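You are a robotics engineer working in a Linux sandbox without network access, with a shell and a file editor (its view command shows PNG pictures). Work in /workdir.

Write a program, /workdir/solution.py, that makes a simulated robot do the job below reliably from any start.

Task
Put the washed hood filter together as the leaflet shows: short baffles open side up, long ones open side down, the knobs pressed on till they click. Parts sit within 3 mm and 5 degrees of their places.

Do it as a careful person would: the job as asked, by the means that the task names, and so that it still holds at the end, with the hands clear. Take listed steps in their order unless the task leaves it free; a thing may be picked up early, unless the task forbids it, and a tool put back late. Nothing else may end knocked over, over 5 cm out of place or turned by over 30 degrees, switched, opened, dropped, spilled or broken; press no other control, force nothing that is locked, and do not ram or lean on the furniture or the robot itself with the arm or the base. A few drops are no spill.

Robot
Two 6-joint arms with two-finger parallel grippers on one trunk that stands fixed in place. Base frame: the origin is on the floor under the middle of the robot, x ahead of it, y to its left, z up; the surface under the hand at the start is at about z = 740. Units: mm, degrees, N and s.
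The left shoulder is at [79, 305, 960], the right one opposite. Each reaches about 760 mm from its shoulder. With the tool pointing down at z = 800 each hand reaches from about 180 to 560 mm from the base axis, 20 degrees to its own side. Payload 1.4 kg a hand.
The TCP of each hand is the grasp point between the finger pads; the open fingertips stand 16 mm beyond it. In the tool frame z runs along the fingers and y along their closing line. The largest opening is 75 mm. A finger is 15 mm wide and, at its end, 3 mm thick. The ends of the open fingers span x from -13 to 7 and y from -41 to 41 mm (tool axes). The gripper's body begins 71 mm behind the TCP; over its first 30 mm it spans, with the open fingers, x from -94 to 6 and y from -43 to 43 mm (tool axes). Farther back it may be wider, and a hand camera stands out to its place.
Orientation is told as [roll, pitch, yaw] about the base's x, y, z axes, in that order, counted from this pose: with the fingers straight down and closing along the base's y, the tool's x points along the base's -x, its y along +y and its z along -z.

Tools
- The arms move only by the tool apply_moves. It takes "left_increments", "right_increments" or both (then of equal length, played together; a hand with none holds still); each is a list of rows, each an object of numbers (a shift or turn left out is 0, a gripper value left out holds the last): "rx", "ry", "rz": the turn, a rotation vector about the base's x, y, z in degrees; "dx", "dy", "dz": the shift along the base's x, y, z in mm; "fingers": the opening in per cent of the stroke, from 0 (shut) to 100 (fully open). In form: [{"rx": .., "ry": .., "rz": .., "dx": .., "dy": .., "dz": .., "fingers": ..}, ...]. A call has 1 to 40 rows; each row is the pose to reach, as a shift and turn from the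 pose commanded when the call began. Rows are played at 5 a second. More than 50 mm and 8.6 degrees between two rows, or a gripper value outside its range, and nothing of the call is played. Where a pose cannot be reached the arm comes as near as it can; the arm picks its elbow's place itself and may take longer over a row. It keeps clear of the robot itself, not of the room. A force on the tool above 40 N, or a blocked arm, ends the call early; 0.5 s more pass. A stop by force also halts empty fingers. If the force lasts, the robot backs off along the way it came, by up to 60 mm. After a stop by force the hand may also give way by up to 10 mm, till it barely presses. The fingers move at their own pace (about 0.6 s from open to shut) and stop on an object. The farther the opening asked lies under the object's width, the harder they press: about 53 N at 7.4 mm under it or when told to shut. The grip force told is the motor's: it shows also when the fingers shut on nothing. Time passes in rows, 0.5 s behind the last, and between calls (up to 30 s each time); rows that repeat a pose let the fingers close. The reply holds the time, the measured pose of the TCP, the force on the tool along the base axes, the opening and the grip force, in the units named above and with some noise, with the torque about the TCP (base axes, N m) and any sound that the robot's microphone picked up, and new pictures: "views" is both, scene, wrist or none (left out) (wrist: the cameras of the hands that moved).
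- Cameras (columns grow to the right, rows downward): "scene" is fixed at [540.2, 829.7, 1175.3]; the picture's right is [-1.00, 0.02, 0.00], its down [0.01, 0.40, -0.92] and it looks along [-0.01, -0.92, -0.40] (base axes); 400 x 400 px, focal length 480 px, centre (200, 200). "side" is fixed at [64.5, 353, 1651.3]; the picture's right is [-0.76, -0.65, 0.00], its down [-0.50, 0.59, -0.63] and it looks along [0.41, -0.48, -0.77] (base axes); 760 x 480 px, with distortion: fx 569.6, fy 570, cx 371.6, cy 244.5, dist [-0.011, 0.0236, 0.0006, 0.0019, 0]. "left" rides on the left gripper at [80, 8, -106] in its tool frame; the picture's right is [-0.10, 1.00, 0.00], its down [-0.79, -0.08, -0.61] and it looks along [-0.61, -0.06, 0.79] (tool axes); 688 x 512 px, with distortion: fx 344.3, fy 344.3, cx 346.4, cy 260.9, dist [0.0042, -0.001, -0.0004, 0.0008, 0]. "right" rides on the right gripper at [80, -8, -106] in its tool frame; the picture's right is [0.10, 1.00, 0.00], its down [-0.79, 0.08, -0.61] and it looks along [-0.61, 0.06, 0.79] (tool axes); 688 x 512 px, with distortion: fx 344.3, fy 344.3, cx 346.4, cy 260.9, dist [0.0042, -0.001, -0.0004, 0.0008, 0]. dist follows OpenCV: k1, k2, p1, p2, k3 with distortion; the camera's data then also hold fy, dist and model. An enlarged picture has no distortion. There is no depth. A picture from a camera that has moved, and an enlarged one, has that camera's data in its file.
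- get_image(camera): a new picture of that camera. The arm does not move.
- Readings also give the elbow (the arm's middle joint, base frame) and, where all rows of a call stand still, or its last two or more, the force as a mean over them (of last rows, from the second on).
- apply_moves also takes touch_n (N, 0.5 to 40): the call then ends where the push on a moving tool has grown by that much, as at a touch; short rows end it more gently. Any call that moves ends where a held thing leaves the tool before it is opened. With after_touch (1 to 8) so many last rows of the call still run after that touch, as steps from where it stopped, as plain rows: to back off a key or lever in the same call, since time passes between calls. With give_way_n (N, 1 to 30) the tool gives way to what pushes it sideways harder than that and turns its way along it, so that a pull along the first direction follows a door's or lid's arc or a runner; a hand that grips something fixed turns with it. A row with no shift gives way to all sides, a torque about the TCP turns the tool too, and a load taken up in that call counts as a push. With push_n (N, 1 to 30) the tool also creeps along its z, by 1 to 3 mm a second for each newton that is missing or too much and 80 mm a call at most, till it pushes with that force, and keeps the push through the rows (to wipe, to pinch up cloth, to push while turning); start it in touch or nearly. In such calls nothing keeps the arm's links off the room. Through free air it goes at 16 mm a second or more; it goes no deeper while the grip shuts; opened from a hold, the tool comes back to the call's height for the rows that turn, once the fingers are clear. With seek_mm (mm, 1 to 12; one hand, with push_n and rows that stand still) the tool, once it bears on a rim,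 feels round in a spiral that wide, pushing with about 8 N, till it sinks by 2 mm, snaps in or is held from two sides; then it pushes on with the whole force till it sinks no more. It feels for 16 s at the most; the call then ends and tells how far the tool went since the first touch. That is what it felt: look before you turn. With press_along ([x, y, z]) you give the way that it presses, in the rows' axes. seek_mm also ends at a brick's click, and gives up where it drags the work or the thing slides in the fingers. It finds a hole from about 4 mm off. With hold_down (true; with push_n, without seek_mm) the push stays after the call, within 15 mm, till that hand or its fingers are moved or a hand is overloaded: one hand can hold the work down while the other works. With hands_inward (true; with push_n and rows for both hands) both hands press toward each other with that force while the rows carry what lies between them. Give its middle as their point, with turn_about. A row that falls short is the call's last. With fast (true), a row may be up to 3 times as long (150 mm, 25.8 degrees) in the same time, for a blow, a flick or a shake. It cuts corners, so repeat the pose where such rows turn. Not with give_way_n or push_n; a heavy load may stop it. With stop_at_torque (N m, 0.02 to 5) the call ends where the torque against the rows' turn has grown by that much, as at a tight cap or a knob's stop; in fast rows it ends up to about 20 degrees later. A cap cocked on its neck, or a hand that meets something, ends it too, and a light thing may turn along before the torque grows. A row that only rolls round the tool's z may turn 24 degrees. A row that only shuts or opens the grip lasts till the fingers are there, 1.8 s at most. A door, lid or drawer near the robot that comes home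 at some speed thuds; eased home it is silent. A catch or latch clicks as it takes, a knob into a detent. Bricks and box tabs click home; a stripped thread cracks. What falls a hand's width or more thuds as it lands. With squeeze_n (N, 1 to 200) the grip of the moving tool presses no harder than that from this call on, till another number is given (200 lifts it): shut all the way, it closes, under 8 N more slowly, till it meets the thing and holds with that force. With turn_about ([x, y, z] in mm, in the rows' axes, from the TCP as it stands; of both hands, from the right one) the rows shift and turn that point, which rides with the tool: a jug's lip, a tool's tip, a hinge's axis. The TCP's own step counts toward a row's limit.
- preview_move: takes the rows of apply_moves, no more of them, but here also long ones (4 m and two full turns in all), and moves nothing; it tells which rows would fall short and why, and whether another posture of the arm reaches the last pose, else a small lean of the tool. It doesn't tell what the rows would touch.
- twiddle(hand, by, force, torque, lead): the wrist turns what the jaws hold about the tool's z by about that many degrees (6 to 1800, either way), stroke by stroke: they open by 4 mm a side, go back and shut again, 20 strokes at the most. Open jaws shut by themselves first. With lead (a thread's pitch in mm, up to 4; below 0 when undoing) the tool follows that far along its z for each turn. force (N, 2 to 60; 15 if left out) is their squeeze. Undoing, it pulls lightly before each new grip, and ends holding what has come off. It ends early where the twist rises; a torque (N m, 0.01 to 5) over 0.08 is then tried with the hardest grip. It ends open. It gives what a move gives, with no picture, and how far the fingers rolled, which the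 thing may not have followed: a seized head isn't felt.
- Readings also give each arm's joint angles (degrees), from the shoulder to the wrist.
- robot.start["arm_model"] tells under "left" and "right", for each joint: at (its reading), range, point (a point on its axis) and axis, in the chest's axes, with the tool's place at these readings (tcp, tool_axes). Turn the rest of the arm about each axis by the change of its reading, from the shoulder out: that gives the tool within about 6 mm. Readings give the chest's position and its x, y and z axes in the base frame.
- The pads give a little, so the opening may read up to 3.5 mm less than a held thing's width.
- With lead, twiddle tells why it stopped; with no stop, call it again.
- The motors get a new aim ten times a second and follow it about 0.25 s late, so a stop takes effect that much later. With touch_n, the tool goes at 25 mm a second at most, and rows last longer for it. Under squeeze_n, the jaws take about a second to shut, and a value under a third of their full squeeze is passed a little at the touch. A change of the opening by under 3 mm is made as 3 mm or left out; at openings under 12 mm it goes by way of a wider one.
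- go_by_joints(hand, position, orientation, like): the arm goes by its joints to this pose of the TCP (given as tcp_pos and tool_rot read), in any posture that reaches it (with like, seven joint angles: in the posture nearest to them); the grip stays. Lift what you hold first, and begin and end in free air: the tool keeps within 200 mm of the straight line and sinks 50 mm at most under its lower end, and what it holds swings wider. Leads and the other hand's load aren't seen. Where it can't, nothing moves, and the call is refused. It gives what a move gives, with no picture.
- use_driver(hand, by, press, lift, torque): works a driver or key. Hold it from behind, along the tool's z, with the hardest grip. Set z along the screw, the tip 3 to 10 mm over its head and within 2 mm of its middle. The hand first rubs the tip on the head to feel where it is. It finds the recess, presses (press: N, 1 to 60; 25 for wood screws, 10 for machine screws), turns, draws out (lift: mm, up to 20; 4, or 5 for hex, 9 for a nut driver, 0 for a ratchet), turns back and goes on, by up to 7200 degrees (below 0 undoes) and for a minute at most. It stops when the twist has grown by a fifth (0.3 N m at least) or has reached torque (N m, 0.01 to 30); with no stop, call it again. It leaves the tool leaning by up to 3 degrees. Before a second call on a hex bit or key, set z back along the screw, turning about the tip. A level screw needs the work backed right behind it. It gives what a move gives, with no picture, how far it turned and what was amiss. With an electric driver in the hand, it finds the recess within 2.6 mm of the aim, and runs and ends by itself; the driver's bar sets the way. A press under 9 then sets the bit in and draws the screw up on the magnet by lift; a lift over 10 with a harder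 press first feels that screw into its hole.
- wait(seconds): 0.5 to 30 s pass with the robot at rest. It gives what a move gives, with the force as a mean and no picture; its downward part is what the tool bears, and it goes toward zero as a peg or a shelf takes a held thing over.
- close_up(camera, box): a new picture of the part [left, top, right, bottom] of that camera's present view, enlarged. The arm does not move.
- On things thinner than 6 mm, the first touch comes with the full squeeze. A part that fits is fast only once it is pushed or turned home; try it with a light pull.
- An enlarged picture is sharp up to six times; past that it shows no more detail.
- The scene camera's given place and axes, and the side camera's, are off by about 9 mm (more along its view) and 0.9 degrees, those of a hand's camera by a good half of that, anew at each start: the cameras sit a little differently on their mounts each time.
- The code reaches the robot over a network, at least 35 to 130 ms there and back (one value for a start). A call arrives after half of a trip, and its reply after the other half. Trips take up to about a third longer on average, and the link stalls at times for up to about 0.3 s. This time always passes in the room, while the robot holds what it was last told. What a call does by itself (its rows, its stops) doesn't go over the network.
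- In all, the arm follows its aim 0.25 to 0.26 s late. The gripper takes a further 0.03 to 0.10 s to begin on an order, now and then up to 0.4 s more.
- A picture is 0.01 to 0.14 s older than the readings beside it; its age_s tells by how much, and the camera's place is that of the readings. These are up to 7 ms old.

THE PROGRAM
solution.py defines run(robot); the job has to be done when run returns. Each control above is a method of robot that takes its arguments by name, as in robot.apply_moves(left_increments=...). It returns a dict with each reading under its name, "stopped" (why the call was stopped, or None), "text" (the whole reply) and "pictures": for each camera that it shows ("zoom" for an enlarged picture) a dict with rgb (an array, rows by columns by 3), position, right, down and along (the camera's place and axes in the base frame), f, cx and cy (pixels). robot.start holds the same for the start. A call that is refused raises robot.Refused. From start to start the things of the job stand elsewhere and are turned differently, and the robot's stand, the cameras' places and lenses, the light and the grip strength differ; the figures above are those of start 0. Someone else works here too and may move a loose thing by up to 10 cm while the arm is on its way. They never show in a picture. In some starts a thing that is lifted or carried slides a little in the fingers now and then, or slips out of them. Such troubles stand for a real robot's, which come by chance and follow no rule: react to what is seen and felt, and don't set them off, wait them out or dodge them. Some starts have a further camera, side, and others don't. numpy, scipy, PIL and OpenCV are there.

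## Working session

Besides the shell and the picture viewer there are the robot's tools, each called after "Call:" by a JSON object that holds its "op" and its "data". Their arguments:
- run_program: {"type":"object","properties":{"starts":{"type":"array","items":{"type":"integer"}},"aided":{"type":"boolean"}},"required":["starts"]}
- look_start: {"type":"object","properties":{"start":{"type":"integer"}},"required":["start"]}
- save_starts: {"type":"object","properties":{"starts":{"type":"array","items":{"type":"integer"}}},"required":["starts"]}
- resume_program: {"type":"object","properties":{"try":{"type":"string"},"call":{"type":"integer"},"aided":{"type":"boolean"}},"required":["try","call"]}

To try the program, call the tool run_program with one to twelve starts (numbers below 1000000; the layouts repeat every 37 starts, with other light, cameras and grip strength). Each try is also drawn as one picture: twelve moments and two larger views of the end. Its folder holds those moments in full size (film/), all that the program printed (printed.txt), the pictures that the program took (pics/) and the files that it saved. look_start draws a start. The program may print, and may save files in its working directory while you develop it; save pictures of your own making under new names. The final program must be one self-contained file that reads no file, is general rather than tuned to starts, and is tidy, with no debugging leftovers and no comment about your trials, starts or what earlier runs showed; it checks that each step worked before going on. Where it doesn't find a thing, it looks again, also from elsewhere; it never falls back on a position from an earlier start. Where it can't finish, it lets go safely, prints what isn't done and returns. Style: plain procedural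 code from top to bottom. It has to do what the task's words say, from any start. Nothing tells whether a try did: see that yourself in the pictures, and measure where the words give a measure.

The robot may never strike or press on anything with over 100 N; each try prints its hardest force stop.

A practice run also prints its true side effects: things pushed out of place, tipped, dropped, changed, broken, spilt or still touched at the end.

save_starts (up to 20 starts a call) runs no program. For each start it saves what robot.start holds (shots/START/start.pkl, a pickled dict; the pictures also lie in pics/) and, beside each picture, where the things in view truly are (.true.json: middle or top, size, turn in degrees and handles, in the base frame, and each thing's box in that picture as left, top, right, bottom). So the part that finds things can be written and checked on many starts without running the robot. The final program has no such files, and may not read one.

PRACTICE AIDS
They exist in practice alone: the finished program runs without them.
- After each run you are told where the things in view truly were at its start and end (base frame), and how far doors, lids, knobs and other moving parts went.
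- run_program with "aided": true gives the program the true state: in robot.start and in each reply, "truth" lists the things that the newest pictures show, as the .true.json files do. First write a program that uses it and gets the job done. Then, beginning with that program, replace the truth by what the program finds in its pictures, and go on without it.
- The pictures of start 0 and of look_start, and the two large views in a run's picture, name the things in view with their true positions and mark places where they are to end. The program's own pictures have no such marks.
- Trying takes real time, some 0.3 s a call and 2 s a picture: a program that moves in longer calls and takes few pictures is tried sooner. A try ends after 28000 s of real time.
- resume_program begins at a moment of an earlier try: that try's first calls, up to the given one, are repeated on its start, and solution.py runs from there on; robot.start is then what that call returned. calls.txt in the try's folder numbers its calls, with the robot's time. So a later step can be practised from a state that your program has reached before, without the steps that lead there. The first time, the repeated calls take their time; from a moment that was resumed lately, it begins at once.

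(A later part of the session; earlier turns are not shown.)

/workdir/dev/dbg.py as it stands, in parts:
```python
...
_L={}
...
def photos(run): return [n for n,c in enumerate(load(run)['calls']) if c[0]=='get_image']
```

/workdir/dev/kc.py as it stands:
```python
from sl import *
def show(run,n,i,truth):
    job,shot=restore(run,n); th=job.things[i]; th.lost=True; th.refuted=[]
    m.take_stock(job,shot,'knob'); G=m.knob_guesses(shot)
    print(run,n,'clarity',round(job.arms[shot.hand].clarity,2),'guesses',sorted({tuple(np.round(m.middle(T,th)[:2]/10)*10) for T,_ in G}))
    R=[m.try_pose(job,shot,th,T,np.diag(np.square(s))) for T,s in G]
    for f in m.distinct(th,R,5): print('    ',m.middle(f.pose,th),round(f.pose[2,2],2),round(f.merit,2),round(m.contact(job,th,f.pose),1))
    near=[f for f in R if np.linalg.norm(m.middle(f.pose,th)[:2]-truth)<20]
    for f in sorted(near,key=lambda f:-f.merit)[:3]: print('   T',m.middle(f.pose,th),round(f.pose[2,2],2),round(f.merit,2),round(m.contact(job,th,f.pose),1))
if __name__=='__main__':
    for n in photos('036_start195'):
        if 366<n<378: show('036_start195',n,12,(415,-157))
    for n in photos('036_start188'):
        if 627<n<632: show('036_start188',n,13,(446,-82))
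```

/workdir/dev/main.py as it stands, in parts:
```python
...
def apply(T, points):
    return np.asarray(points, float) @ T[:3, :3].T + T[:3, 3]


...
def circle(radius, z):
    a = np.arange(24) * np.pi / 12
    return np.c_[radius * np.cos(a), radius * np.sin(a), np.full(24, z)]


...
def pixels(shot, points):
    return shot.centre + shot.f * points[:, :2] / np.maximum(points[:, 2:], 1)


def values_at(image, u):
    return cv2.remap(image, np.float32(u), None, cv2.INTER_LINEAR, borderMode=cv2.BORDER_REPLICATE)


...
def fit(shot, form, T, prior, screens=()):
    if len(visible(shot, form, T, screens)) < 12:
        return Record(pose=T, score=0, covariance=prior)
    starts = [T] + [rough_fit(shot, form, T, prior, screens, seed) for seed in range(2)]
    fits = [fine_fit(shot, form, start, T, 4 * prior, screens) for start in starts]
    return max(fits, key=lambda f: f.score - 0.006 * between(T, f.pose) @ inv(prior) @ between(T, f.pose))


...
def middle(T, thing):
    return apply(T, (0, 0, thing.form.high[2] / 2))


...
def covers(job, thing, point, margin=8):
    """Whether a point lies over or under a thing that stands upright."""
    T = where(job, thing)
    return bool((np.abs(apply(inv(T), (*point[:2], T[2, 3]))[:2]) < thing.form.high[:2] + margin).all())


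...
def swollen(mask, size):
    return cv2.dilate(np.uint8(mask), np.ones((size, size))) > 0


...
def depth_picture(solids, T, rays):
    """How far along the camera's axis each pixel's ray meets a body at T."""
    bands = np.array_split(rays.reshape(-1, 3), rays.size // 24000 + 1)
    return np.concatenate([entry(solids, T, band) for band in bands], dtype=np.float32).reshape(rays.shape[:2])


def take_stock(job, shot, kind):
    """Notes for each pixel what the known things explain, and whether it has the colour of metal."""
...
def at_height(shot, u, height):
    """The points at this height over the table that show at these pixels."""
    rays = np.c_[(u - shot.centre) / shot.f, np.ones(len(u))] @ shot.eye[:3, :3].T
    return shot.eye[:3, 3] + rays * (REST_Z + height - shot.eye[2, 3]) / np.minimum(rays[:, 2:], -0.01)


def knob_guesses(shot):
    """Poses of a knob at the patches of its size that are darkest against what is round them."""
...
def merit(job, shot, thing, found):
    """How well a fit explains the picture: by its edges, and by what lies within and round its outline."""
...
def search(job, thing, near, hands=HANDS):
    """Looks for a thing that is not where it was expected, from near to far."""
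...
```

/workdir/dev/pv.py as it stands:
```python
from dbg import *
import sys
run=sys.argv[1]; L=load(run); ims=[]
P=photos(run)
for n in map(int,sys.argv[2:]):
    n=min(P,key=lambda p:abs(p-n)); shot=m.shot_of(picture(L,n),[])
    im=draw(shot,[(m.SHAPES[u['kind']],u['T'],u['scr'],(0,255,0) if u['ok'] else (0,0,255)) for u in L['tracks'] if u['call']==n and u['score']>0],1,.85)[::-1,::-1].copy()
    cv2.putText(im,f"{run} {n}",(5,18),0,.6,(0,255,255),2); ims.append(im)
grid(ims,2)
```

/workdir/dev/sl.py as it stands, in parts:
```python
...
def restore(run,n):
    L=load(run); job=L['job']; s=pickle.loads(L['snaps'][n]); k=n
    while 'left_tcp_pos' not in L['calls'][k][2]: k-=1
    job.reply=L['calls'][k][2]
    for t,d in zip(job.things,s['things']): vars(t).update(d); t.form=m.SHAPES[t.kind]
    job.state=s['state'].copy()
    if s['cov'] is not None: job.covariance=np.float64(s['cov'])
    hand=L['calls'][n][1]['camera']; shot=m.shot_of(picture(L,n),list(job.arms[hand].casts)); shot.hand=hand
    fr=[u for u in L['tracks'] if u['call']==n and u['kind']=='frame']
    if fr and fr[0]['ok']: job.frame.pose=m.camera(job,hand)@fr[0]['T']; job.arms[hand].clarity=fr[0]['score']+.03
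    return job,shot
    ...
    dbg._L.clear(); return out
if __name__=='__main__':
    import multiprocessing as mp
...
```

View /workdir/dev/m2.png

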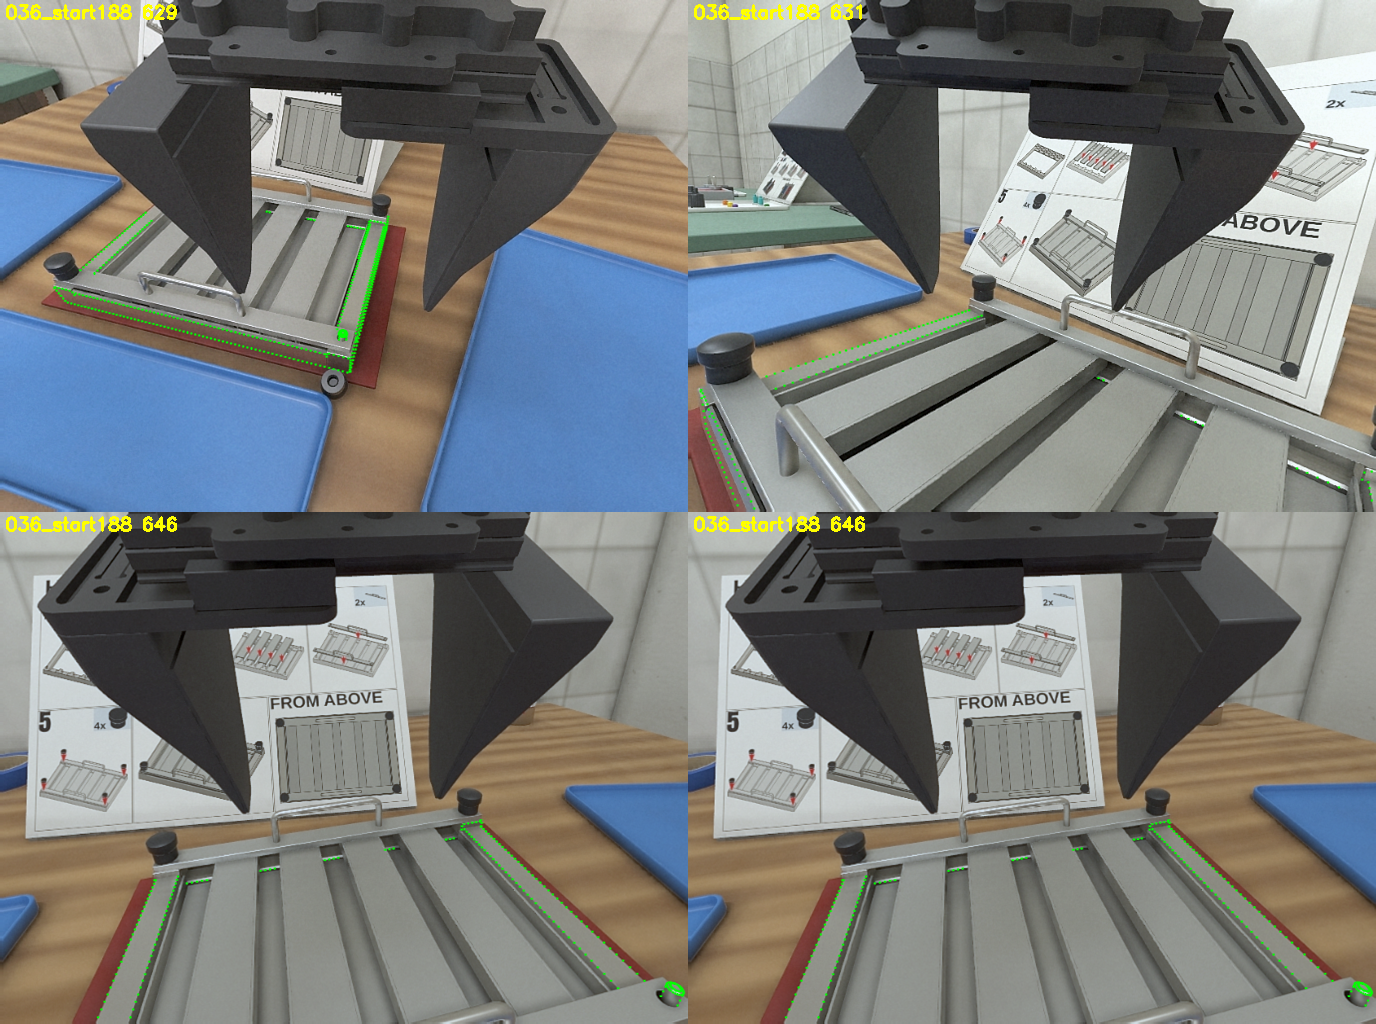

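```bash
cd /workdir; python - <<'X'
import glob,re
tot={}
for f in sorted(glob.glob('runs/0[123]*/trace.txt')):
    L=open(f).read().splitlines(); n=0; kind=None; ev=[]
    for l in L:
        k=re.search(r' pick (left|right) ([a-z]+)',l)
        if k: kind=k[2]
        if 'picked True' in l: n+=1; tot[kind]=tot.get(kind,0)+1
        if 'STOP' in l and 'inject' not in l and ('left the' in l or 'leave' in l or 'slip' in l): ev.append((n,kind))
    if ev: print(f[5:18],n,ev)
print(tot)
X
```

```text
010_start123/ 2 [(2, 'bar')]
011_start0/tr 1 [(1, 'short')]
011_start9/tr 3 [(2, 'short')]
013_start5/tr 6 [(2, 'short')]
013_start8/tr 18 [(5, 'short')]
015_start5/tr 18 [(3, 'short')]
017_start2/tr 17 [(12, 'long')]
019_start13/t 18 [(7, 'long')]
019_start16/t 16 [(10, 'bar')]
019_start2/tr 18 [(1, 'short')]
019_start4/tr 18 [(11, 'bar')]
024_start38/t 19 [(2, 'short')]
025_start49/t 23 [(6, 'long')]
031_start93/t 17 [(3, 'short')]
032_start118/ 19 [(4, 'short'), (7, 'long')]
032_start123/ 18 [(4, 'short')]
032_start83/t 19 [(12, 'bar')]
033_start123/ 18 [(2, 'short')]
036_start188/ 26 [(17, 'long')]
036_start197/ 21 [(2, 'short')]
036_start203/ 22 [(8, 'long')]
{'bar': 208, 'knob': 371, 'short': 529, 'long': 450}
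```

```bash
cd /workdir/dev; cat > kd.py <<'X'
from sl import *
def patches(job,shot,th,N=7):
    m.take_stock(job,shot,'knob')
    def ring(radius, image):
        spokes = [shot.pixels + scale[..., None] * u for u in m.circle(radius, 0)[::2, :2]]
        return np.sort([m.values_at(image, u) for u in spokes], 0)
    fall, light = -shot.rays @ shot.up, cv2.GaussianBlur(shot.light, (0, 0), 1.5)
    scale = shot.f * fall / (shot.eye[2, 3] - m.REST_Z - 20)
    inner=ring(8.5, light + 2 * np.maximum(shot.colour - 0.3, 0))[6:11].mean(0)
    dark = ring(18, light)[1:9].mean(0) - inner
    dark *= ~shot.black & (fall > 0.5)
    grip=np.median(shot.light[476:510,220:450]); med=np.median(shot.light); out=[]
    for _ in range(N):
        _, d, _, u = cv2.minMaxLoc(dark); cv2.circle(dark, u, 25, 0, -1)
        p=m.at_height(shot,np.array([u]),10)[0]
        out.append((p[:2],d,inner[u[::-1]]-grip,inner[u[::-1]]-med,bool(np.isfinite(shot.depth[u[::-1]]))))
    return out
if __name__=='__main__':
  for run,i,rng,truth in (('036_start195',12,(366,415),(415,-157)),('036_start188',13,(627,722),(446,-82))):
    for n in photos(run):
        if rng[0]<n<rng[1]:
            job,shot=restore(run,n); th=job.things[i]; th.lost=True
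            P=patches(job,shot,th)
            print(run[-3:],n,' '.join(f"{'T' if np.linalg.norm(p-truth)<22 else 'f' if on else 'o'}({d:.2f},{g:.2f},{me:.2f})" for p,d,g,me,on in P if d>.2))
X
python kd.py
```

```text
195 368 T(0.54,0.29,-0.76) f(0.40,0.55,-0.50) f(0.24,0.64,-0.42) f(0.24,0.78,-0.27) f(0.24,0.74,-0.31)
195 370 f(0.37,0.56,-0.51) f(0.36,0.58,-0.48) f(0.33,0.60,-0.47) f(0.29,0.64,-0.43) f(0.28,0.65,-0.42) f(0.23,0.73,-0.34) f(0.22,0.89,-0.17)
195 372 f(0.42,0.62,-0.46) f(0.35,0.44,-0.65) f(0.25,0.56,-0.53) f(0.20,0.83,-0.26) f(0.20,0.61,-0.48) f(0.20,0.82,-0.27)
195 374 f(0.43,0.53,-0.48) f(0.36,0.57,-0.45) f(0.33,0.58,-0.44) f(0.32,0.64,-0.38) f(0.26,0.60,-0.42) f(0.21,0.71,-0.31) f(0.20,0.91,-0.11)
195 376 f(0.53,0.36,-0.72) f(0.43,0.50,-0.58) f(0.37,0.50,-0.58) f(0.31,0.58,-0.50) f(0.28,0.58,-0.50) f(0.26,0.63,-0.45) f(0.26,0.62,-0.46)
195 379 
195 382 
195 384 f(0.34,0.50,-0.49) f(0.30,0.63,-0.36) f(0.29,0.64,-0.35) o(0.25,0.86,-0.12) f(0.24,0.68,-0.30) f(0.21,0.63,-0.36)
195 386 f(0.35,0.69,-0.37) f(0.28,0.63,-0.43) f(0.24,0.87,-0.19) f(0.24,0.67,-0.39) f(0.22,0.86,-0.20)
195 389 f(0.28,0.66,-0.42) f(0.28,0.73,-0.36) f(0.27,0.74,-0.34)
195 392 f(0.32,0.46,-0.46) f(0.28,0.59,-0.34) f(0.27,0.59,-0.33) o(0.25,0.83,-0.10)
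195 394 f(0.34,0.68,-0.37) f(0.28,0.62,-0.43) f(0.24,0.86,-0.19) f(0.24,0.68,-0.36) f(0.22,0.86,-0.18) f(0.20,0.79,-0.25)
195 396 f(0.33,0.61,-0.43) f(0.30,0.54,-0.49) f(0.29,0.64,-0.40) f(0.26,0.64,-0.40) o(0.23,0.90,-0.14) f(0.22,0.69,-0.34) f(0.21,0.67,-0.37)
195 398 f(0.32,0.70,-0.34) f(0.30,0.60,-0.45) f(0.26,0.64,-0.40) f(0.24,0.86,-0.18) f(0.23,0.86,-0.18)
195 400 f(0.31,0.66,-0.42) f(0.28,0.83,-0.26) f(0.25,0.79,-0.29) f(0.24,0.75,-0.33) f(0.23,0.86,-0.22) T(0.21,0.30,-0.79)
195 402 
195 405 f(0.39,0.56,-0.46) f(0.37,0.61,-0.41) f(0.33,0.60,-0.43) f(0.23,0.68,-0.35) f(0.23,0.85,-0.17) f(0.22,0.86,-0.16) f(0.21,0.71,-0.32)
195 407 f(0.47,0.39,-0.67) f(0.43,0.46,-0.61) f(0.34,0.58,-0.48) f(0.33,0.62,-0.44) f(0.32,0.57,-0.49) f(0.29,0.62,-0.45) f(0.26,0.65,-0.41)
195 410 f(0.39,0.69,-0.36) f(0.37,0.58,-0.47) f(0.35,0.58,-0.47) f(0.29,0.64,-0.41) f(0.26,0.85,-0.20) f(0.20,0.74,-0.31)
195 412 f(0.27,0.83,-0.23)
188 629 f(0.36,0.50,-0.45) f(0.34,0.52,-0.42) f(0.21,0.69,-0.26)
188 631 f(0.40,0.59,-0.54) f(0.34,0.59,-0.53) f(0.30,0.69,-0.44) f(0.27,0.65,-0.47) f(0.25,0.72,-0.41) f(0.24,0.75,-0.38) f(0.23,0.96,-0.16)
188 633 f(0.42,0.50,-0.59) f(0.34,0.63,-0.46) f(0.28,0.71,-0.38) f(0.25,0.75,-0.34) f(0.20,0.77,-0.32)
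188 637 
188 646 f(0.29,0.40,-0.33) f(0.27,0.36,-0.37) f(0.26,0.30,-0.43) f(0.25,0.39,-0.34) f(0.22,0.42,-0.31) f(0.21,0.49,-0.23)
188 648 f(0.27,0.34,-0.35) f(0.27,0.34,-0.35) f(0.24,0.39,-0.31) f(0.24,0.33,-0.36)
188 651 f(0.32,0.72,-0.41) f(0.31,0.69,-0.43) f(0.28,0.77,-0.35) f(0.26,0.77,-0.36) f(0.24,0.94,-0.19) f(0.21,0.79,-0.34) f(0.21,0.79,-0.33)
188 653 f(0.46,0.56,-0.59) f(0.41,0.60,-0.55) f(0.33,0.67,-0.48) f(0.26,0.70,-0.45) f(0.26,0.85,-0.30) f(0.25,0.71,-0.44) f(0.25,0.72,-0.43)
188 656 
188 660 
188 662 f(0.27,0.35,-0.32) o(0.25,0.58,-0.09) f(0.24,0.37,-0.30) f(0.23,0.40,-0.27)
188 664 f(0.27,0.37,-0.33) o(0.26,0.60,-0.10) f(0.25,0.37,-0.32) f(0.25,0.35,-0.34) f(0.24,0.35,-0.34) f(0.21,0.39,-0.31)
188 666 f(0.25,0.37,-0.28) o(0.25,0.57,-0.08) f(0.22,0.42,-0.23) f(0.21,0.25,-0.40)
188 668 f(0.37,0.45,-0.36) f(0.32,0.44,-0.37) f(0.30,0.42,-0.39) f(0.30,0.33,-0.48) f(0.27,0.41,-0.40)
188 670 f(0.29,0.36,-0.33) f(0.29,0.32,-0.37) f(0.24,0.32,-0.37) f(0.24,0.28,-0.41) f(0.20,0.40,-0.29)
188 673 f(0.44,0.62,-0.49) f(0.32,0.66,-0.45) f(0.28,0.79,-0.32) f(0.25,0.75,-0.36) f(0.24,0.78,-0.33) f(0.22,0.80,-0.31) f(0.21,0.85,-0.26)
188 675 f(0.36,0.60,-0.52) f(0.30,0.66,-0.46) f(0.28,0.62,-0.49) f(0.27,0.76,-0.36) f(0.25,0.72,-0.40) f(0.21,0.75,-0.37) f(0.21,0.88,-0.24)
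188 678 T(0.56,-0.12,-0.88) f(0.31,0.50,-0.26) f(0.27,0.46,-0.30) f(0.23,0.42,-0.34)
188 680 T(0.37,0.17,-0.70)
188 683 f(0.37,0.68,-0.37) f(0.30,0.73,-0.33) f(0.30,0.74,-0.31) f(0.23,0.88,-0.18)
188 685 f(0.38,0.59,-0.52) f(0.34,0.62,-0.50) f(0.31,0.84,-0.27) f(0.27,0.72,-0.40) f(0.22,0.75,-0.36) f(0.22,0.79,-0.33) f(0.20,0.82,-0.30)
188 688 f(0.42,0.08,-0.49) f(0.37,0.09,-0.48) f(0.29,0.28,-0.29) f(0.29,0.23,-0.34) f(0.21,0.27,-0.30)
188 690 f(0.33,0.28,-0.41) f(0.29,0.38,-0.32) f(0.26,0.25,-0.44) f(0.26,0.34,-0.35) o(0.26,0.59,-0.10) f(0.20,0.41,-0.28)
188 692 f(0.29,0.50,-0.31) f(0.23,0.60,-0.21) f(0.21,0.63,-0.19)
188 695 f(0.28,0.75,-0.40) f(0.28,0.81,-0.34) f(0.25,0.87,-0.28) f(0.21,0.95,-0.20)
188 698 f(0.28,0.35,-0.33) o(0.27,0.57,-0.11) f(0.26,0.35,-0.33) f(0.25,0.35,-0.34) f(0.24,0.35,-0.34) f(0.20,0.29,-0.40)
188 700 f(0.26,0.36,-0.29) o(0.25,0.57,-0.08) f(0.24,0.36,-0.29) f(0.23,0.25,-0.40)
188 702 f(0.37,0.44,-0.36) f(0.32,0.42,-0.37) f(0.28,0.42,-0.37) f(0.28,0.37,-0.43) f(0.26,0.40,-0.40)
188 704 f(0.29,0.36,-0.33) f(0.28,0.32,-0.37) f(0.27,0.32,-0.37) f(0.26,0.26,-0.43) f(0.22,0.38,-0.31)
188 707 f(0.43,0.63,-0.47) f(0.34,0.63,-0.47) f(0.26,0.73,-0.37) f(0.26,0.87,-0.23) f(0.25,0.67,-0.43) f(0.22,0.78,-0.32) f(0.20,0.85,-0.25)
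188 709 f(0.47,0.51,-0.60) f(0.37,0.54,-0.57) f(0.28,0.67,-0.44) f(0.28,0.67,-0.44) f(0.27,0.69,-0.42) f(0.26,0.64,-0.47) f(0.24,0.73,-0.38)
188 712 T(0.56,-0.12,-0.87) f(0.31,0.49,-0.25) f(0.25,0.47,-0.28) f(0.21,0.44,-0.31) f(0.20,0.48,-0.27)
188 714 T(0.38,0.18,-0.69)
188 717 f(0.40,0.65,-0.39) f(0.27,0.75,-0.29) f(0.22,0.79,-0.25) f(0.22,0.86,-0.18)
188 719 f(0.48,0.52,-0.60) f(0.37,0.57,-0.55) f(0.29,0.65,-0.47) f(0.28,0.68,-0.44) f(0.28,0.72,-0.40) f(0.27,0.66,-0.46) f(0.26,0.72,-0.40)
```

```bash
cd /workdir/dev; cat > kc2.py <<'X'
from kc import *
for n in (678,680,712): show('036_start188',n,13,(446,-82))
show('036_start195',400,12,(415,-157))
X
python kc2.py | sed 's/np.float64//g'; python pv.py 036_start188 678 680; cp m.png m1.png; python pv.py 036_start195 400 392; cp m.png m2.png; python -c "
import cv2,numpy as np
cv2.imwrite('m.png',np.vstack([cv2.imread('m1.png'),cv2.imread('m2.png')]))"
```

```text
036_start188 678 clarity 0.74 guesses [((450.0), (-80.0)), ((610.0), (100.0)), ((630.0), (100.0)), ((650.0), (100.0)), ((650.0), (110.0))]
     [451.75 -81.41 753.58] -0.96 0.65 1.3
     [628.22  99.64 765.87] -1.0 0.58 0.9
     [628.18  98.88 769.55] 0.42 0.58 3.1
     [628.16 100.74 766.58] 1.0 0.54 0.6
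     [605.06  95.13 781.48] -0.99 0.5 -4.6
   T [451.75 -81.41 753.58] -0.96 0.65 1.3
   T [449.99 -71.18 761.06] 0.37 0.41 -5.3
   T [451.81 -81.1  752.28] 0.99 0.41 2.5
036_start188 680 clarity 0.76 guesses [((410.0), (-90.0)), ((430.0), (-90.0)), ((460.0), (-80.0))]
   T [454.89 -82.17 754.28] 0.99 0.41 0.7
   T [454.18 -80.54 752.99] -1.0 0.37 1.2
   T [450.94 -81.67 751.59] 0.48 0.37 4.8
036_start188 712 clarity 0.75 guesses [((450.0), (-80.0)), ((610.0), (100.0)), ((630.0), (100.0)), ((650.0), (100.0)), ((650.0), (110.0))]
     [451.35 -80.73 754.59] -0.96 0.65 0.3
     [627.52  99.15 770.22] 0.42 0.58 2.7
     [628.41 100.65 765.71] -0.99 0.57 0.6
     [607.48  95.9  780.01] -0.99 0.51 -2.7
     [628.77 101.11 766.51] 1.0 0.49 0.5
   T [451.35 -80.73 754.59] -0.96 0.65 0.3
   T [452.61 -82.81 750.99] 0.24 0.4 3.9
   T [451.51 -80.96 752.35] 0.99 0.39 2.5
036_start195 400 clarity 0.73 guesses [((590.0), (-60.0)), ((600.0), (90.0)), ((610.0), (-70.0)), ((620.0), (90.0)), ((630.0), (-80.0)), ((630.0), (-70.0)), ((640.0), (90.0)), ((640.0), (100.0))]
     [613.93  90.41 766.51] -0.99 0.6 0.7
     [588.15 -57.21 783.52] 0.95 0.58 -4.0
     [611.69 -62.5  769.23] -0.35 0.54 2.2
     [595.18  86.91 780.18] -0.99 0.54 -2.3
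     [592.62 -58.13 782.88] -0.4 0.53 -2.2
```

View /workdir/dev/m.png

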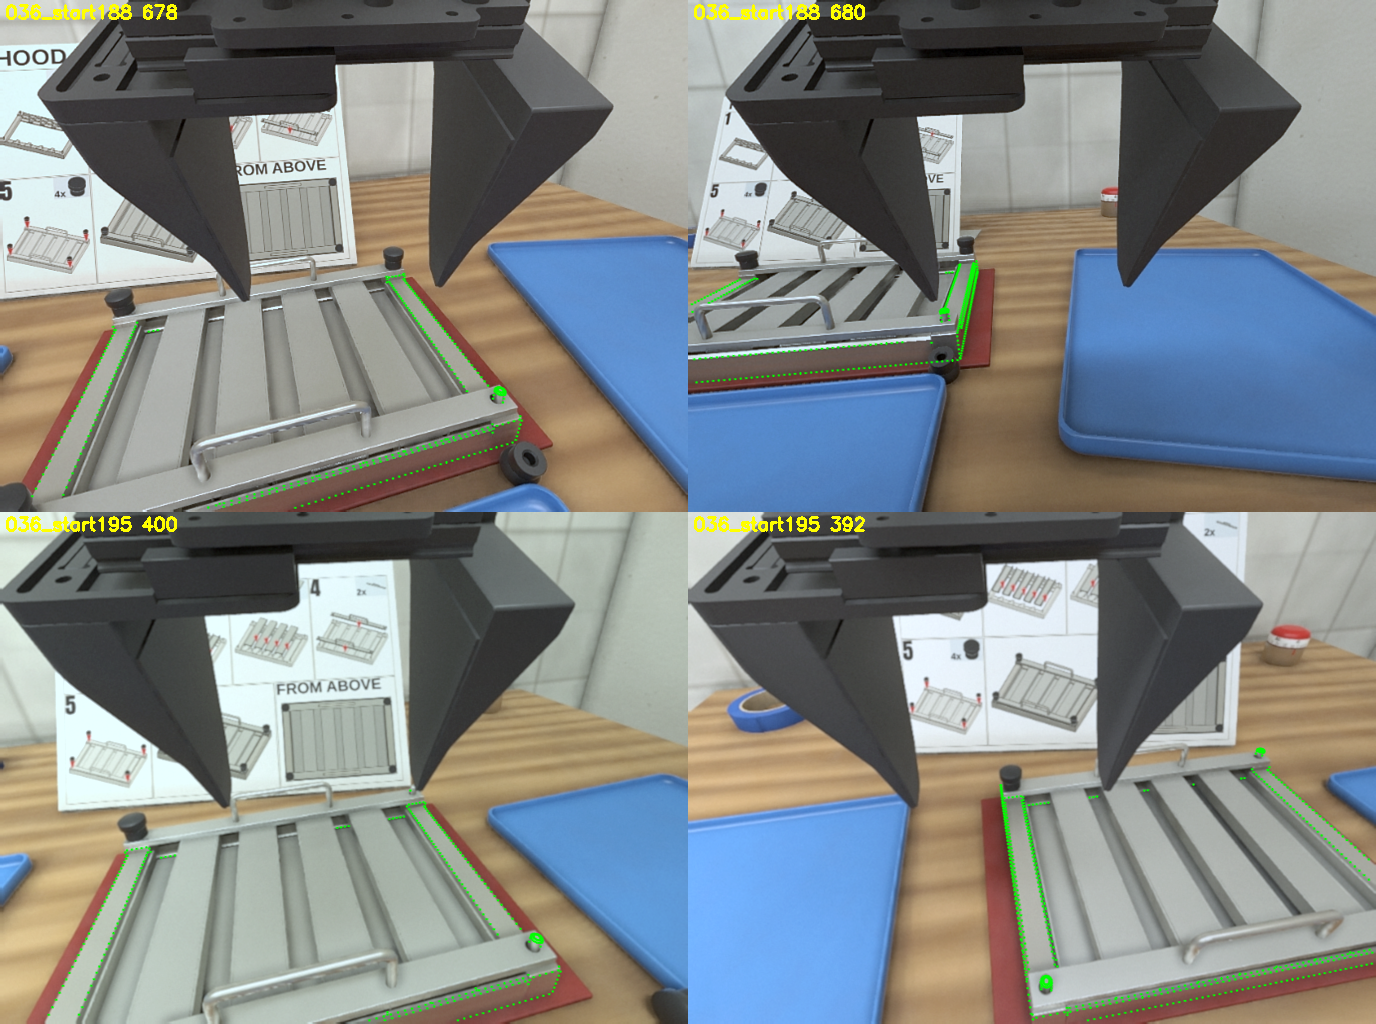

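```bash
cd /workdir; for f in runs/02[5-9]*/trace.txt runs/03*/trace.txt; do if grep -q "SEARCH knob" $f; then echo "== $f"; awk '/SEARCH knob/{f=1} f' $f | grep -E "SEARCH|FOUND|picked" | head -12 | cut -c1-80 | tr '\n' ';' | sed 's/  */ /g'; echo; fi; done
```

```text
== runs/025_start39/trace.txt
 431 SEARCH knob14 near [ 395.9 -273.1 824.4]; 435 FOUND True [ 379. -291.7 742.2 -0.3 0.5 -0. ]; 442 picked True w=20.6; 468 picked True w=20.6; 493 picked True w=20.4; 494 SEARCH knob12 near [435.9 -41.8 797.8];
== runs/025_start41/trace.txt
 443 SEARCH knob13 near [ 489.5 -294. 840.8]; 447 FOUND True [ 446.6 -317.4 742.9 0.2 1.2 0. ]; 453 picked True w=20.5; 477 picked True w=20.5;
== runs/025_start47/trace.txt
 682 SEARCH knob15 near [ 399.9 -292.9 833.9]; 686 FOUND True [ 374.9 -323.7 744.2 -2.4 -0.9 -0.2]; 693 picked True w=20.5;
== runs/025_start49/trace.txt
 418 SEARCH knob13 near [634.7 -16.2 799.7]; 422 FOUND True [614.1 -24.8 760.4 64.7 74.1 -63.9]; 424 picked False w=40.9; 424 SEARCH knob13 near [614.1 -24.8 760.4]; 428 FOUND True [620.7 -28. 757.3 62.7 71.2 -71.5]; 434 picked False w=40.9; 434 SEARCH knob13 near [617.4 -25.7 761.3]; 443 FOUND True [630.2 -28. 751.3 63.3 66.5 -69.9]; 443 SEARCH knob13 near [630.2 -28. 751.3]; 448 FOUND True [617.9 -26.8 757.9 65.1 71.1 -66.2]; 458 picked True w=20.2; 463 SEARCH knob13 near [ 317.2 -209.6 753.6];
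== runs/031_start120/trace.txt
 449 SEARCH knob12 near [ 391.3 -312.6 743.9]; 453 FOUND True [ 366.4 -357.3 742. 1.4 1.1 -0. ]; 460 picked True w=20.4; 480 picked True w=20.4; 502 picked True w=20.4;
== runs/032_start111/trace.txt
 434 SEARCH knob14 near [ 388.2 -403.8 744. ]; 438 FOUND True [ 436.2 -370.1 742.1 0. 0.2 -0. ]; 447 picked True w=20.4; 467 picked True w=20.4; 491 picked True w=20.4;
== runs/034_start151/trace.txt
 449 SEARCH knob15 near [ 420.5 -107.7 831.2]; 463 FOUND True [ 394.2 -143. 751.3 -82.2 51.8 86.5]; 471 picked True w=20.5; 476 SEARCH knob15 near [ 369.1 -364.8 748.8]; 480 FOUND True [ 367.9 -365.5 742.5 0.8 0.8 0. ]; 487 picked True w=20.3; 500 picked True w=20.3; 521 picked True w=20.5; 546 picked True w=20.3; 574 picked True w=20.3;
== runs/034_start154/trace.txt
 362 SEARCH knob15 near [595.2 155.4 826.4]; 366 FOUND True [562.3 108.1 761.5 0.5 -0.6 0. ]; 373 picked True w=20.5; 405 picked True w=20.5; 432 picked True w=20.5; 455 picked True w=20.2; 456 SEARCH knob13 near [445.1 -94.5 796.6]; 470 FOUND True [ 470.8 -168.9 746.7 -85.3 45.6 97.8]; 479 picked True w=20.2; 485 SEARCH knob13 near [ 302.8 -217. 748.7]; 489 FOUND True [ 302.6 -210.9 742.5 0.7 1.2 0. ]; 496 picked True w=20.5;
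== runs/034_start159/trace.txt
 439 SEARCH knob14 near [521.6 81.1 829.8]; 452 FOUND True [ 656.9 37.2 781.1 -0.2 -163.8 6.4]; 452 SEARCH knob14 near [656.9 37.2 781.1];
== runs/034_start162/trace.txt
 556 SEARCH knob13 near [ 429.5 -179.9 744.1]; 561 FOUND True [ 425.9 -152. 742.9 -0.1 -0.2 -0. ]; 572 picked True w=20.5; 573 SEARCH knob13 near [633.3 93.9 827.2]; 577 FOUND True [612.3 48.1 765.2 -0.2 -0.7 0. ]; 585 picked True w=20.5; 604 picked False w=42.6; 604 SEARCH knob14 near [ 433.5 -233.7 744. ]; 609 FOUND True [ 427.7 -207. 743.2 0.1 0.8 0. ]; 618 picked True w=20.5; 637 picked False w=41.9; 637 SEARCH knob12 near [ 437.4 -287.7 743.9];
== runs/036_start186/trace.txt
 476 SEARCH knob12 near [542.6 26.8 828.3]; 481 FOUND True [552.9 -30.2 768.8 0.3 1.4 -0. ]; 491 picked True w=20.6; 517 picked True w=20.3; 538 picked True w=20.6;
== runs/036_start188/trace.txt
 533 SEARCH knob15 near [362.2 26.1 808.2]; 538 FOUND True [375.3 -2.6 742.5 0.2 0.3 0. ]; 544 picked True w=20.3; 568 picked True w=20.5; 595 picked True w=20.3; 626 picked True w=20.5; 627 SEARCH knob13 near [475.8 -79. 793.8]; 631 FOUND True [ 640.2 52.6 764.4 82.3 21.1 -130.2]; 643 picked False w=34.9; 643 SEARCH knob13 near [640.4 47.6 757.6]; 653 FOUND True [ 628.7 150.1 775.4 0.2 -169.8 -37.2]; 660 picked False w=41.0;
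== runs/036_start190/trace.txt
 363 SEARCH knob15 near [ 365.4 -417.3 744. ]; 367 FOUND True [ 435.2 -435.8 742.4 0.1 0.9 -0. ]; 374 picked True w=20.7; 387 picked True w=20.4; 388 SEARCH knob15 near [673.3 121.7 827.4]; 392 FOUND True [640.1 85.2 766. -0.8 0.2 0. ]; 401 picked True w=20.4; 423 picked True w=20.4; 445 picked True w=20.4; 446 SEARCH knob13 near [ 641.2 -207.8 829.5]; 458 FOUND True [ 552.9 -170.6 747.7 -105.7 12.5 126.6]; 466 picked True w=20.4;
== runs/036_start195/trace.txt
 365 SEARCH knob12 near [ 446.2 -130.2 834.5]; 370 FOUND True [612. -13.4 754.9 -1.9 9.5 -0.2]; 372 picked False w=42.1; 372 SEARCH knob12 near [612. -13.4 754.9]; 376 FOUND True [ 618.2 136.7 777.7 0.3 -168.2 -37.3]; 382 picked False w=41.2; 382 SEARCH knob12 near [614.5 148.2 781. ];
== runs/036_start197/trace.txt
 454 SEARCH knob13 near [450.9 -20. 799.1]; 458 FOUND True [447.3 -70. 761. -0.1 178.1 1.3]; 458 SEARCH knob13 near [447.3 -70. 761. ]; 462 FOUND True [446.6 -70.1 762.6 -0. 177.4 0.2]; 462 SEARCH knob13 near [446.6 -70.1 762.6]; 466 FOUND True [446.4 -70.7 762.4 -0. 177.2 1. ]; 466 SEARCH knob13 near [446.4 -70.7 762.4]; 470 FOUND True [446.2 -70.5 762.2 -0. 177.4 0.5]; 470 SEARCH knob13 near [446.2 -70.5 762.2]; 474 FOUND True [446.8 -70.6 761.8 0.1 177.5 0.8]; 474 SEARCH knob13 near [446.8 -70.6 761.8]; 478 FOUND True [446.8 -70.5 761.6 -0. 177.5 0.9];
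== runs/036_start203/trace.txt
 428 SEARCH knob12 near [627.8 -71.1 792.1]; 432 FOUND True [541.2 -92.9 750. 9.5 79.3 -7.7]; 441 picked True w=20.0; 446 SEARCH knob12 near [ 378.9 -203.9 753.5]; 450 FOUND True [ 377.8 -201.9 756.6 -4. 79.5 -4.4]; 460 picked True w=20.2; 465 SEARCH knob12 near [ 384.8 -207.9 748.6]; 469 FOUND True [ 381.7 -209.9 744.1 1. 0.4 0. ]; 477 picked True w=20.5; 497 picked False w=42.5; 497 SEARCH knob14 near [ 389.8 -149.2 744.1]; 501 FOUND True [ 401.5 -142.3 744.2 0. 0.2 0. ];
```

```bash
cd /workdir; awk '/SEARCH knob/{f=1} f' runs/036_start197/trace.txt | grep -E "SEARCH|FOUND|pick|put|FILL|pressed" | tail -24 | cut -c1-140
cd dev; cat > ke2.py <<'X'
from sl import *
import multiprocessing as mp
EP=[('025_start39',14,431,435,(379,-291.7)),('025_start41',13,443,447,(446.6,-317.4)),('025_start47',15,682,686,(374.9,-323.7)),('025_start49',13,418,448,(618,-27)),
('031_start120',12,449,453,(366.4,-357.3)),('032_start111',14,434,438,(436,-370)),('034_start151',15,449,463,(394,-143)),('034_start151',15,476,480,(368,-365.5)),('034_start154',15,362,366,(562,108)),('034_start154',13,456,470,(471,-169)),
('034_start162',13,573,577,(612,48)),('036_start186',12,476,481,(553,-30)),('036_start188',15,533,538,(375,-2.6)),('036_start188',13,627,722,(448,-82)),('036_start190',15,388,392,(640,85)),('036_start190',13,446,458,(553,-170.6)),
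('036_start195',12,365,415,(416,-156)),('036_start197',13,454,462,(447,-70)),('036_start203',12,428,432,(541,-93)),('036_start203',12,446,450,(378,-202))]
def one(e):
    run,i,a,b,truth=e; out=[]
    for n in photos(run):
        if not a<n<=b: continue
        job,shot=restore(run,n); th=job.things[i]
        if not th.lost: continue
        th.refuted=[]; m.take_stock(job,shot,'knob'); G=m.knob_guesses(shot); best={}
        for T,s in G:
            f=m.fit(shot,th.form,m.inv(shot.eye)@T,np.diag(np.square(s)),shot.screens); cl=job.arms[shot.hand].clarity
            me=m.merit(job,shot,th,f)/cl; P=shot.eye@f.pose; p=m.middle(P,th)
            if me<=0.2: continue
            u = np.clip(m.pixels(shot, m.apply(f.pose, th.form.corners)), 0, shot.size - 1).astype(int)[:, ::-1]
            part = tuple(slice(max(low - 9, 0), high + 10) for low, high in zip(u.min(0), u.max(0)))
            inside = m.depth_picture(th.form.solids, f.pose, shot.rays[part]) < shot.depth[part]
            around = m.swollen(inside, 9) & ~m.swollen(inside, 4); L=shot.light[part]; med=np.median(shot.light)
            rec=dict(run=run,n=n,true=np.linalg.norm(p[:2]-truth)<20,p=p,up=P[2,2],merit=me,score=f.score/cl,cl=cl,ins=med-np.percentile(L[inside],[25,50,75]),ar=med-np.percentile(L[around],[25,50,75]),col=np.median(shot.colour[part][inside]),inframe=m.covers(job,job.frame,p,0))
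            out.append(rec)
    dbg._L.clear(); return out
if __name__=='__main__':
    with mp.Pool(2) as P: R=sum(P.map(one,EP,1),[])
    pickle.dump(R,open('ke2.pkl','wb'))
    for true in (True,False):
        best={}
        for r in R:
            k=(r['run'],r['n'])
            if r['true']==true and r['merit']>best.get(k,dict(merit=0))['merit']: best[k]=r
        v=sorted(best.values(),key=lambda r:-r['merit'])
        print('TRUE' if true else 'FALSE',len(v))
        for r in (v if true else v[:22]): print(f"  {r['run'][-6:]} {r['n']} m={r['merit']:.2f} s={r['score']:.2f} up={r['up']:.1f} in={r['ins']} ar={r['ar']} c={r['col']:.2f} {'F' if r['inframe'] else ''}")
X
time python ke2.py
```

```text
 482   FOUND True [447.  -70.7 761.9  -0.  177.3   0.6]
 482  SEARCH knob13 near [447.  -70.7 761.9]
 486   FOUND True [443.9 -71.  746.8   1.9  -8.1   0. ]
 486  pick right knob13 at [443.9 -71.  746.8] up=0.99 g=[-2.1 -1.2 20.6] z=[ 3.   1.7 -9.4] price 0.3
 488   picked False w=41.9
 488  SEARCH knob13 near [443.9 -71.  746.8]
 492   FOUND True [ 455.5  -68.8  748.5   86.1   12.4 -150.3]
 492  pick right knob13 at [455.5 -68.8 748.5] up=0.50 g=[-5.  -0.  20.7] z=[ 5.  -0.  -8.7] price 2.5
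 502   picked True w=20.3
 502  put_by knob13 to [ 313.9 -319.8  745. ]
 510   put [-226.8 -432.3    0.6   -0.3   -0.2   75.1] lost=True holder=None
 510  SEARCH knob13 near [ 313.9 -319.8  745. ]
 514   FOUND True [ 315.5 -301.7  750.3   67.3   59.4  -70. ]
 514  pick right knob13 at [ 315.5 -301.7  750.3] up=0.13 g=[-8.7  0.  17. ] z=[ 8.7 -0.  -5. ] price 5.0
 520   picked True w=20.5
 520  put_by knob13 to [ 324.5 -154.2  748.7]
 525   put [-216.1 -266.3    4.3   27.9  -13.2  127.8] lost=True holder=None
 525  SEARCH knob13 near [ 324.5 -154.2  748.7]
 529   FOUND True [ 322.1 -157.1  744.     0.6    1.1   -0. ]
 529  pick right knob13 at [ 322.1 -157.1  744. ] up=1.00 g=[-2.1 -1.2 20.6] z=[ 3.   1.7 -9.4] price 0.4
 538   picked True w=20.5
 538  put_in knob13 to [ -88.7 -132.2   28.2]
 552    pressed True [1.5 0.3 2.4] F=[3.7, 1.6, -1.5]
 554   put [ -88.7 -132.2   28.2    0.    -0.    45. ] lost=False holder=framemultiprocessing.pool.RemoteTraceback: 
"""
Traceback (most recent call last):
  File "/workdir/dev/ke2.py", line 9, in one
    for n in photos(run):
             ~~~~~~^^^^^
  File "/workdir/dev/dbg.py", line 53, in photos
    def photos(run): return [n for n,c in enumerate(load(run)['calls']) if c[0]=='get_image']
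                                                    ~~~~^^^^^
  File "/workdir/dev/dbg.py", line 16, in load
    if run not in _L: _L[run]=pickle.load(open(f'/workdir/runs/{run}/log.pkl','rb'))
                                          ~~~~^^^^^^^^^^^^^^^^^^^^^^^^^^^^^^^^^^^^^
FileNotFoundError: [Errno 2] No such file or directory: '/workdir/runs/025_start39/log.pkl'
"""

The above exception was the direct cause of the following exception:

Traceback (most recent call last):
  File "/workdir/dev/ke2.py", line 26, in <module>
    with mp.Pool(2) as P: R=sum(P.map(one,EP,1),[])
                                ~~~~~^^^^^^^^^^
FileNotFoundError: [Errno 2] No such file or directory: '/workdir/runs/025_start39/log.pkl'

real	4m31.915s
user	8m40.423s
sys	0m3.175s
```

```bash
cd /workdir/dev; sed -i "s|^def one(e):|EP=[e for e in EP if os.path.exists(f'/workdir/runs/{e[0]}/log.pkl')]\ndef one(e):|" ke2.py; time python ke2.py
```

```text
multiprocessing.pool.RemoteTraceback: 
"""
Traceback (most recent call last):
  File "/workdir/dev/ke2.py", line 12, in one
    job,shot=restore(run,n); th=job.things[i]
             ~~~~~~~^^^^^^^
  File "/workdir/dev/sl.py", line 13, in restore
    hand=L['calls'][n][1]['camera']; shot=m.shot_of(picture(L,n),list(job.arms[hand].casts)); shot.hand=hand
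                                                                      ^^^^^^^^^^^^^^^^^^^^
AttributeError: 'types.SimpleNamespace' object has no attribute 'casts'
"""

The above exception was the direct cause of the following exception:

Traceback (most recent call last):
  File "/workdir/dev/ke2.py", line 27, in <module>
    with mp.Pool(2) as P: R=sum(P.map(one,EP,1),[])
                                ~~~~~^^^^^^^^^^
AttributeError: 'types.SimpleNamespace' object has no attribute 'casts'

real	4m35.635s
user	8m44.427s
sys	0m2.953s
```

```bash
cd /workdir/dev; python - <<'X'
s=open('sl.py').read()
s=s.replace("list(job.arms[hand].casts)","list(getattr(job.arms[hand],'casts',[]))")
open('sl.py','w').write(s)
s=open('ke2.py').read()
s=s.replace("def one(e):","def one(e):\n    try: return _one(e)\n    except Exception as x: print('skip',e,repr(x)); return []\ndef _one(e):")
s=s.replace("rec=dict(run=run,","rec=dict(i=i,fit=f,run=run,")
s=s.replace("EP=[e for e in EP if","EP=[e for e in EP if e[0]>'03' and")
s=s.replace("627,722","627,686").replace("365,415","365,400")
open('ke2.py','w').write(s)
X
time python ke2.py
```

```text
TRUE 38
  art111 438 m=1.47 s=1.38 up=1.0 in=[0.78 0.66 0.51] ar=[ 0.05 -0.   -0.04] c=0.05 
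  art111 436 m=1.37 s=1.39 up=1.0 in=[0.79 0.72 0.55] ar=[ 0.06 -0.04 -0.09] c=0.11 
  art151 480 m=1.35 s=1.27 up=1.0 in=[0.76 0.67 0.44] ar=[ 0.05  0.01 -0.03] c=0.04 
  art151 478 m=1.22 s=1.18 up=1.0 in=[0.72 0.59 0.4 ] ar=[ 0.04 -0.06 -0.09] c=0.06 
  art188 536 m=1.21 s=1.14 up=1.0 in=[0.74 0.72 0.61] ar=[ 0.02 -0.03 -0.06] c=0.07 
  art197 462 m=1.19 s=1.25 up=-1.0 in=[1.09 1.01 0.85] ar=[0.55 0.46 0.28] c=0.07 
  art197 458 m=1.17 s=1.20 up=-1.0 in=[1.02 0.85 0.72] ar=[0.38 0.29 0.22] c=0.06 
  art197 460 m=1.17 s=1.19 up=-1.0 in=[1.06 0.94 0.82] ar=[0.46 0.37 0.28] c=0.07 
  art188 538 m=1.16 s=1.09 up=1.0 in=[0.78 0.73 0.6 ] ar=[ 0.08 -0.02 -0.12] c=0.06 
  art197 456 m=1.13 s=1.22 up=-1.0 in=[1.15 1.05 0.9 ] ar=[0.64 0.56 0.34] c=0.06 
  art162 577 m=1.13 s=1.14 up=1.0 in=[1.08 0.89 0.71] ar=[0.43 0.17 0.06] c=0.02 F
  art120 451 m=1.13 s=1.09 up=1.0 in=[0.71 0.6  0.41] ar=[ 0.05 -0.05 -0.09] c=0.04 
  art203 450 m=1.02 s=1.02 up=0.2 in=[0.77 0.63 0.45] ar=[ 0.07  0.03 -0.02] c=0.08 
  art120 453 m=0.99 s=1.00 up=1.0 in=[0.66 0.54 0.34] ar=[ 0.06 -0.12 -0.17] c=0.06 
  art162 575 m=0.98 s=0.93 up=1.0 in=[0.95 0.79 0.74] ar=[0.36 0.22 0.13] c=0.01 F
  art154 366 m=0.96 s=1.02 up=1.0 in=[0.98 0.75 0.67] ar=[0.44 0.26 0.03] c=0.03 F
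  art154 468 m=0.95 s=1.02 up=0.2 in=[0.93 0.86 0.79] ar=[0.43 0.32 0.23] c=0.05 
  art190 392 m=0.94 s=0.88 up=1.0 in=[1.03 0.83 0.66] ar=[0.25 0.17 0.08] c=0.03 F
  art190 390 m=0.93 s=1.02 up=1.0 in=[0.99 0.77 0.72] ar=[0.45 0.29 0.23] c=0.02 F
  art190 458 m=0.92 s=0.97 up=0.2 in=[0.92 0.84 0.76] ar=[0.41 0.32 0.22] c=0.05 
  art195 368 m=0.92 s=1.02 up=0.1 in=[0.93 0.84 0.72] ar=[0.48 0.25 0.18] c=0.06 
  art203 448 m=0.92 s=0.91 up=0.2 in=[0.69 0.53 0.36] ar=[-0.03 -0.09 -0.14] c=0.10 
  art190 456 m=0.90 s=1.01 up=0.2 in=[0.9  0.83 0.75] ar=[0.41 0.34 0.22] c=0.05 
  art151 451 m=0.90 s=0.96 up=0.2 in=[0.88 0.83 0.76] ar=[0.41 0.3  0.21] c=0.03 
  art151 461 m=0.88 s=0.94 up=0.1 in=[0.9  0.83 0.74] ar=[0.44 0.25 0.16] c=0.03 
  art186 479 m=0.87 s=0.97 up=1.0 in=[0.81 0.77 0.65] ar=[0.4  0.25 0.1 ] c=0.04 F
  art154 364 m=0.84 s=0.94 up=1.0 in=[0.79 0.75 0.68] ar=[0.47 0.32 0.14] c=0.04 F
  art151 463 m=0.83 s=0.88 up=0.1 in=[0.87 0.83 0.77] ar=[0.37 0.31 0.25] c=0.04 
  art154 458 m=0.83 s=0.97 up=0.1 in=[1.06 0.97 0.91] ar=[0.6  0.54 0.46] c=0.04 
  art154 470 m=0.79 s=0.89 up=0.1 in=[0.91 0.84 0.78] ar=[0.41 0.36 0.28] c=0.05 
  art151 456 m=0.72 s=0.94 up=0.2 in=[0.95 0.88 0.81] ar=[0.58 0.48 0.35] c=0.04 
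  art190 448 m=0.69 s=0.81 up=0.1 in=[0.91 0.84 0.75] ar=[0.54 0.34 0.26] c=0.06 
  art154 463 m=0.66 s=0.79 up=0.4 in=[1.09 0.96 0.79] ar=[0.57 0.5  0.33] c=0.06 
  art188 678 m=0.65 s=0.91 up=-1.0 in=[1.03 0.82 0.56] ar=[0.55 0.22 0.15] c=0.05 
  art203 430 m=0.64 s=0.87 up=0.1 in=[0.88 0.79 0.71] ar=[0.64 0.44 0.34] c=0.05 
  art203 432 m=0.64 s=0.90 up=0.2 in=[1.02 0.9  0.73] ar=[0.72 0.4  0.23] c=0.05 
  art154 465 m=0.63 s=0.84 up=0.2 in=[1.09 0.97 0.8 ] ar=[0.72 0.65 0.52] c=0.05 
  art188 680 m=0.41 s=0.61 up=1.0 in=[1.12 0.82 0.67] ar=[0.68 0.54 0.41] c=0.08 
FALSE 51
  art151 451 m=1.06 s=1.09 up=-1.0 in=[0.69 0.55 0.39] ar=[ 0.02 -0.07 -0.08] c=0.04 F
  art154 458 m=0.94 s=1.14 up=-1.0 in=[0.78 0.53 0.37] ar=[ 0.09 -0.01 -0.04] c=0.03 F
  art195 368 m=0.89 s=1.07 up=0.4 in=[0.99 0.75 0.32] ar=[ 0.17  0.02 -0.04] c=0.05 F
  art195 392 m=0.88 s=1.05 up=0.5 in=[0.67 0.57 0.4 ] ar=[ 0.22  0.05 -0.03] c=0.05 F
  art188 629 m=0.86 s=0.92 up=0.4 in=[0.83 0.66 0.48] ar=[ 0.19 -0.   -0.04] c=0.04 F
  art154 468 m=0.85 s=0.98 up=0.3 in=[0.87 0.75 0.46] ar=[ 0.16 -0.02 -0.07] c=0.05 F
  art197 458 m=0.81 s=1.09 up=0.4 in=[0.92 0.8  0.36] ar=[ 0.07 -0.04 -0.09] c=0.07 F
  art197 462 m=0.81 s=1.08 up=-1.0 in=[0.66 0.38 0.24] ar=[ 0.07 -0.07 -0.1 ] c=0.04 F
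  art151 456 m=0.80 s=0.91 up=0.9 in=[0.77 0.56 0.38] ar=[ 0.07 -0.05 -0.1 ] c=0.05 F
  art190 458 m=0.79 s=0.85 up=1.0 in=[0.86 0.68 0.44] ar=[-0.01 -0.12 -0.16] c=0.06 F
  art190 456 m=0.77 s=0.95 up=-1.0 in=[0.91 0.76 0.35] ar=[ 0.01 -0.1  -0.14] c=0.06 F
  art203 430 m=0.77 s=0.83 up=0.5 in=[0.91 0.79 0.57] ar=[ 0.14 -0.02 -0.07] c=0.05 F
  art186 479 m=0.76 s=0.85 up=0.4 in=[0.78 0.59 0.49] ar=[ 0.26  0.08 -0.02] c=0.04 F
  art190 448 m=0.76 s=0.93 up=0.4 in=[0.94 0.76 0.27] ar=[ 0.04 -0.06 -0.1 ] c=0.06 F
  art188 683 m=0.74 s=0.78 up=0.3 in=[0.79 0.65 0.41] ar=[ 0.08 -0.07 -0.09] c=0.04 F
  art195 384 m=0.70 s=0.84 up=-0.8 in=[0.72 0.63 0.45] ar=[ 0.23  0.05 -0.  ] c=0.06 F
  art154 470 m=0.69 s=0.83 up=0.4 in=[0.77 0.61 0.37] ar=[ 0.15 -0.02 -0.14] c=0.05 F
  art154 364 m=0.68 s=0.86 up=0.5 in=[0.9  0.71 0.58] ar=[0.3  0.11 0.01] c=0.05 F
  art162 577 m=0.67 s=0.91 up=0.5 in=[1.06 0.8  0.66] ar=[0.37 0.17 0.03] c=0.02 F
  art188 651 m=0.66 s=0.84 up=-0.9 in=[0.8  0.67 0.43] ar=[ 0.22  0.03 -0.06] c=0.05 F
  art190 452 m=0.65 s=0.74 up=0.5 in=[0.91 0.73 0.36] ar=[ 0.06 -0.08 -0.1 ] c=0.06 F
  art120 451 m=0.64 s=0.90 up=0.2 in=[0.95 0.87 0.62] ar=[ 0.13 -0.01 -0.07] c=0.08 F
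real	3m49.191s
user	7m14.381s
sys	0m5.713s
```

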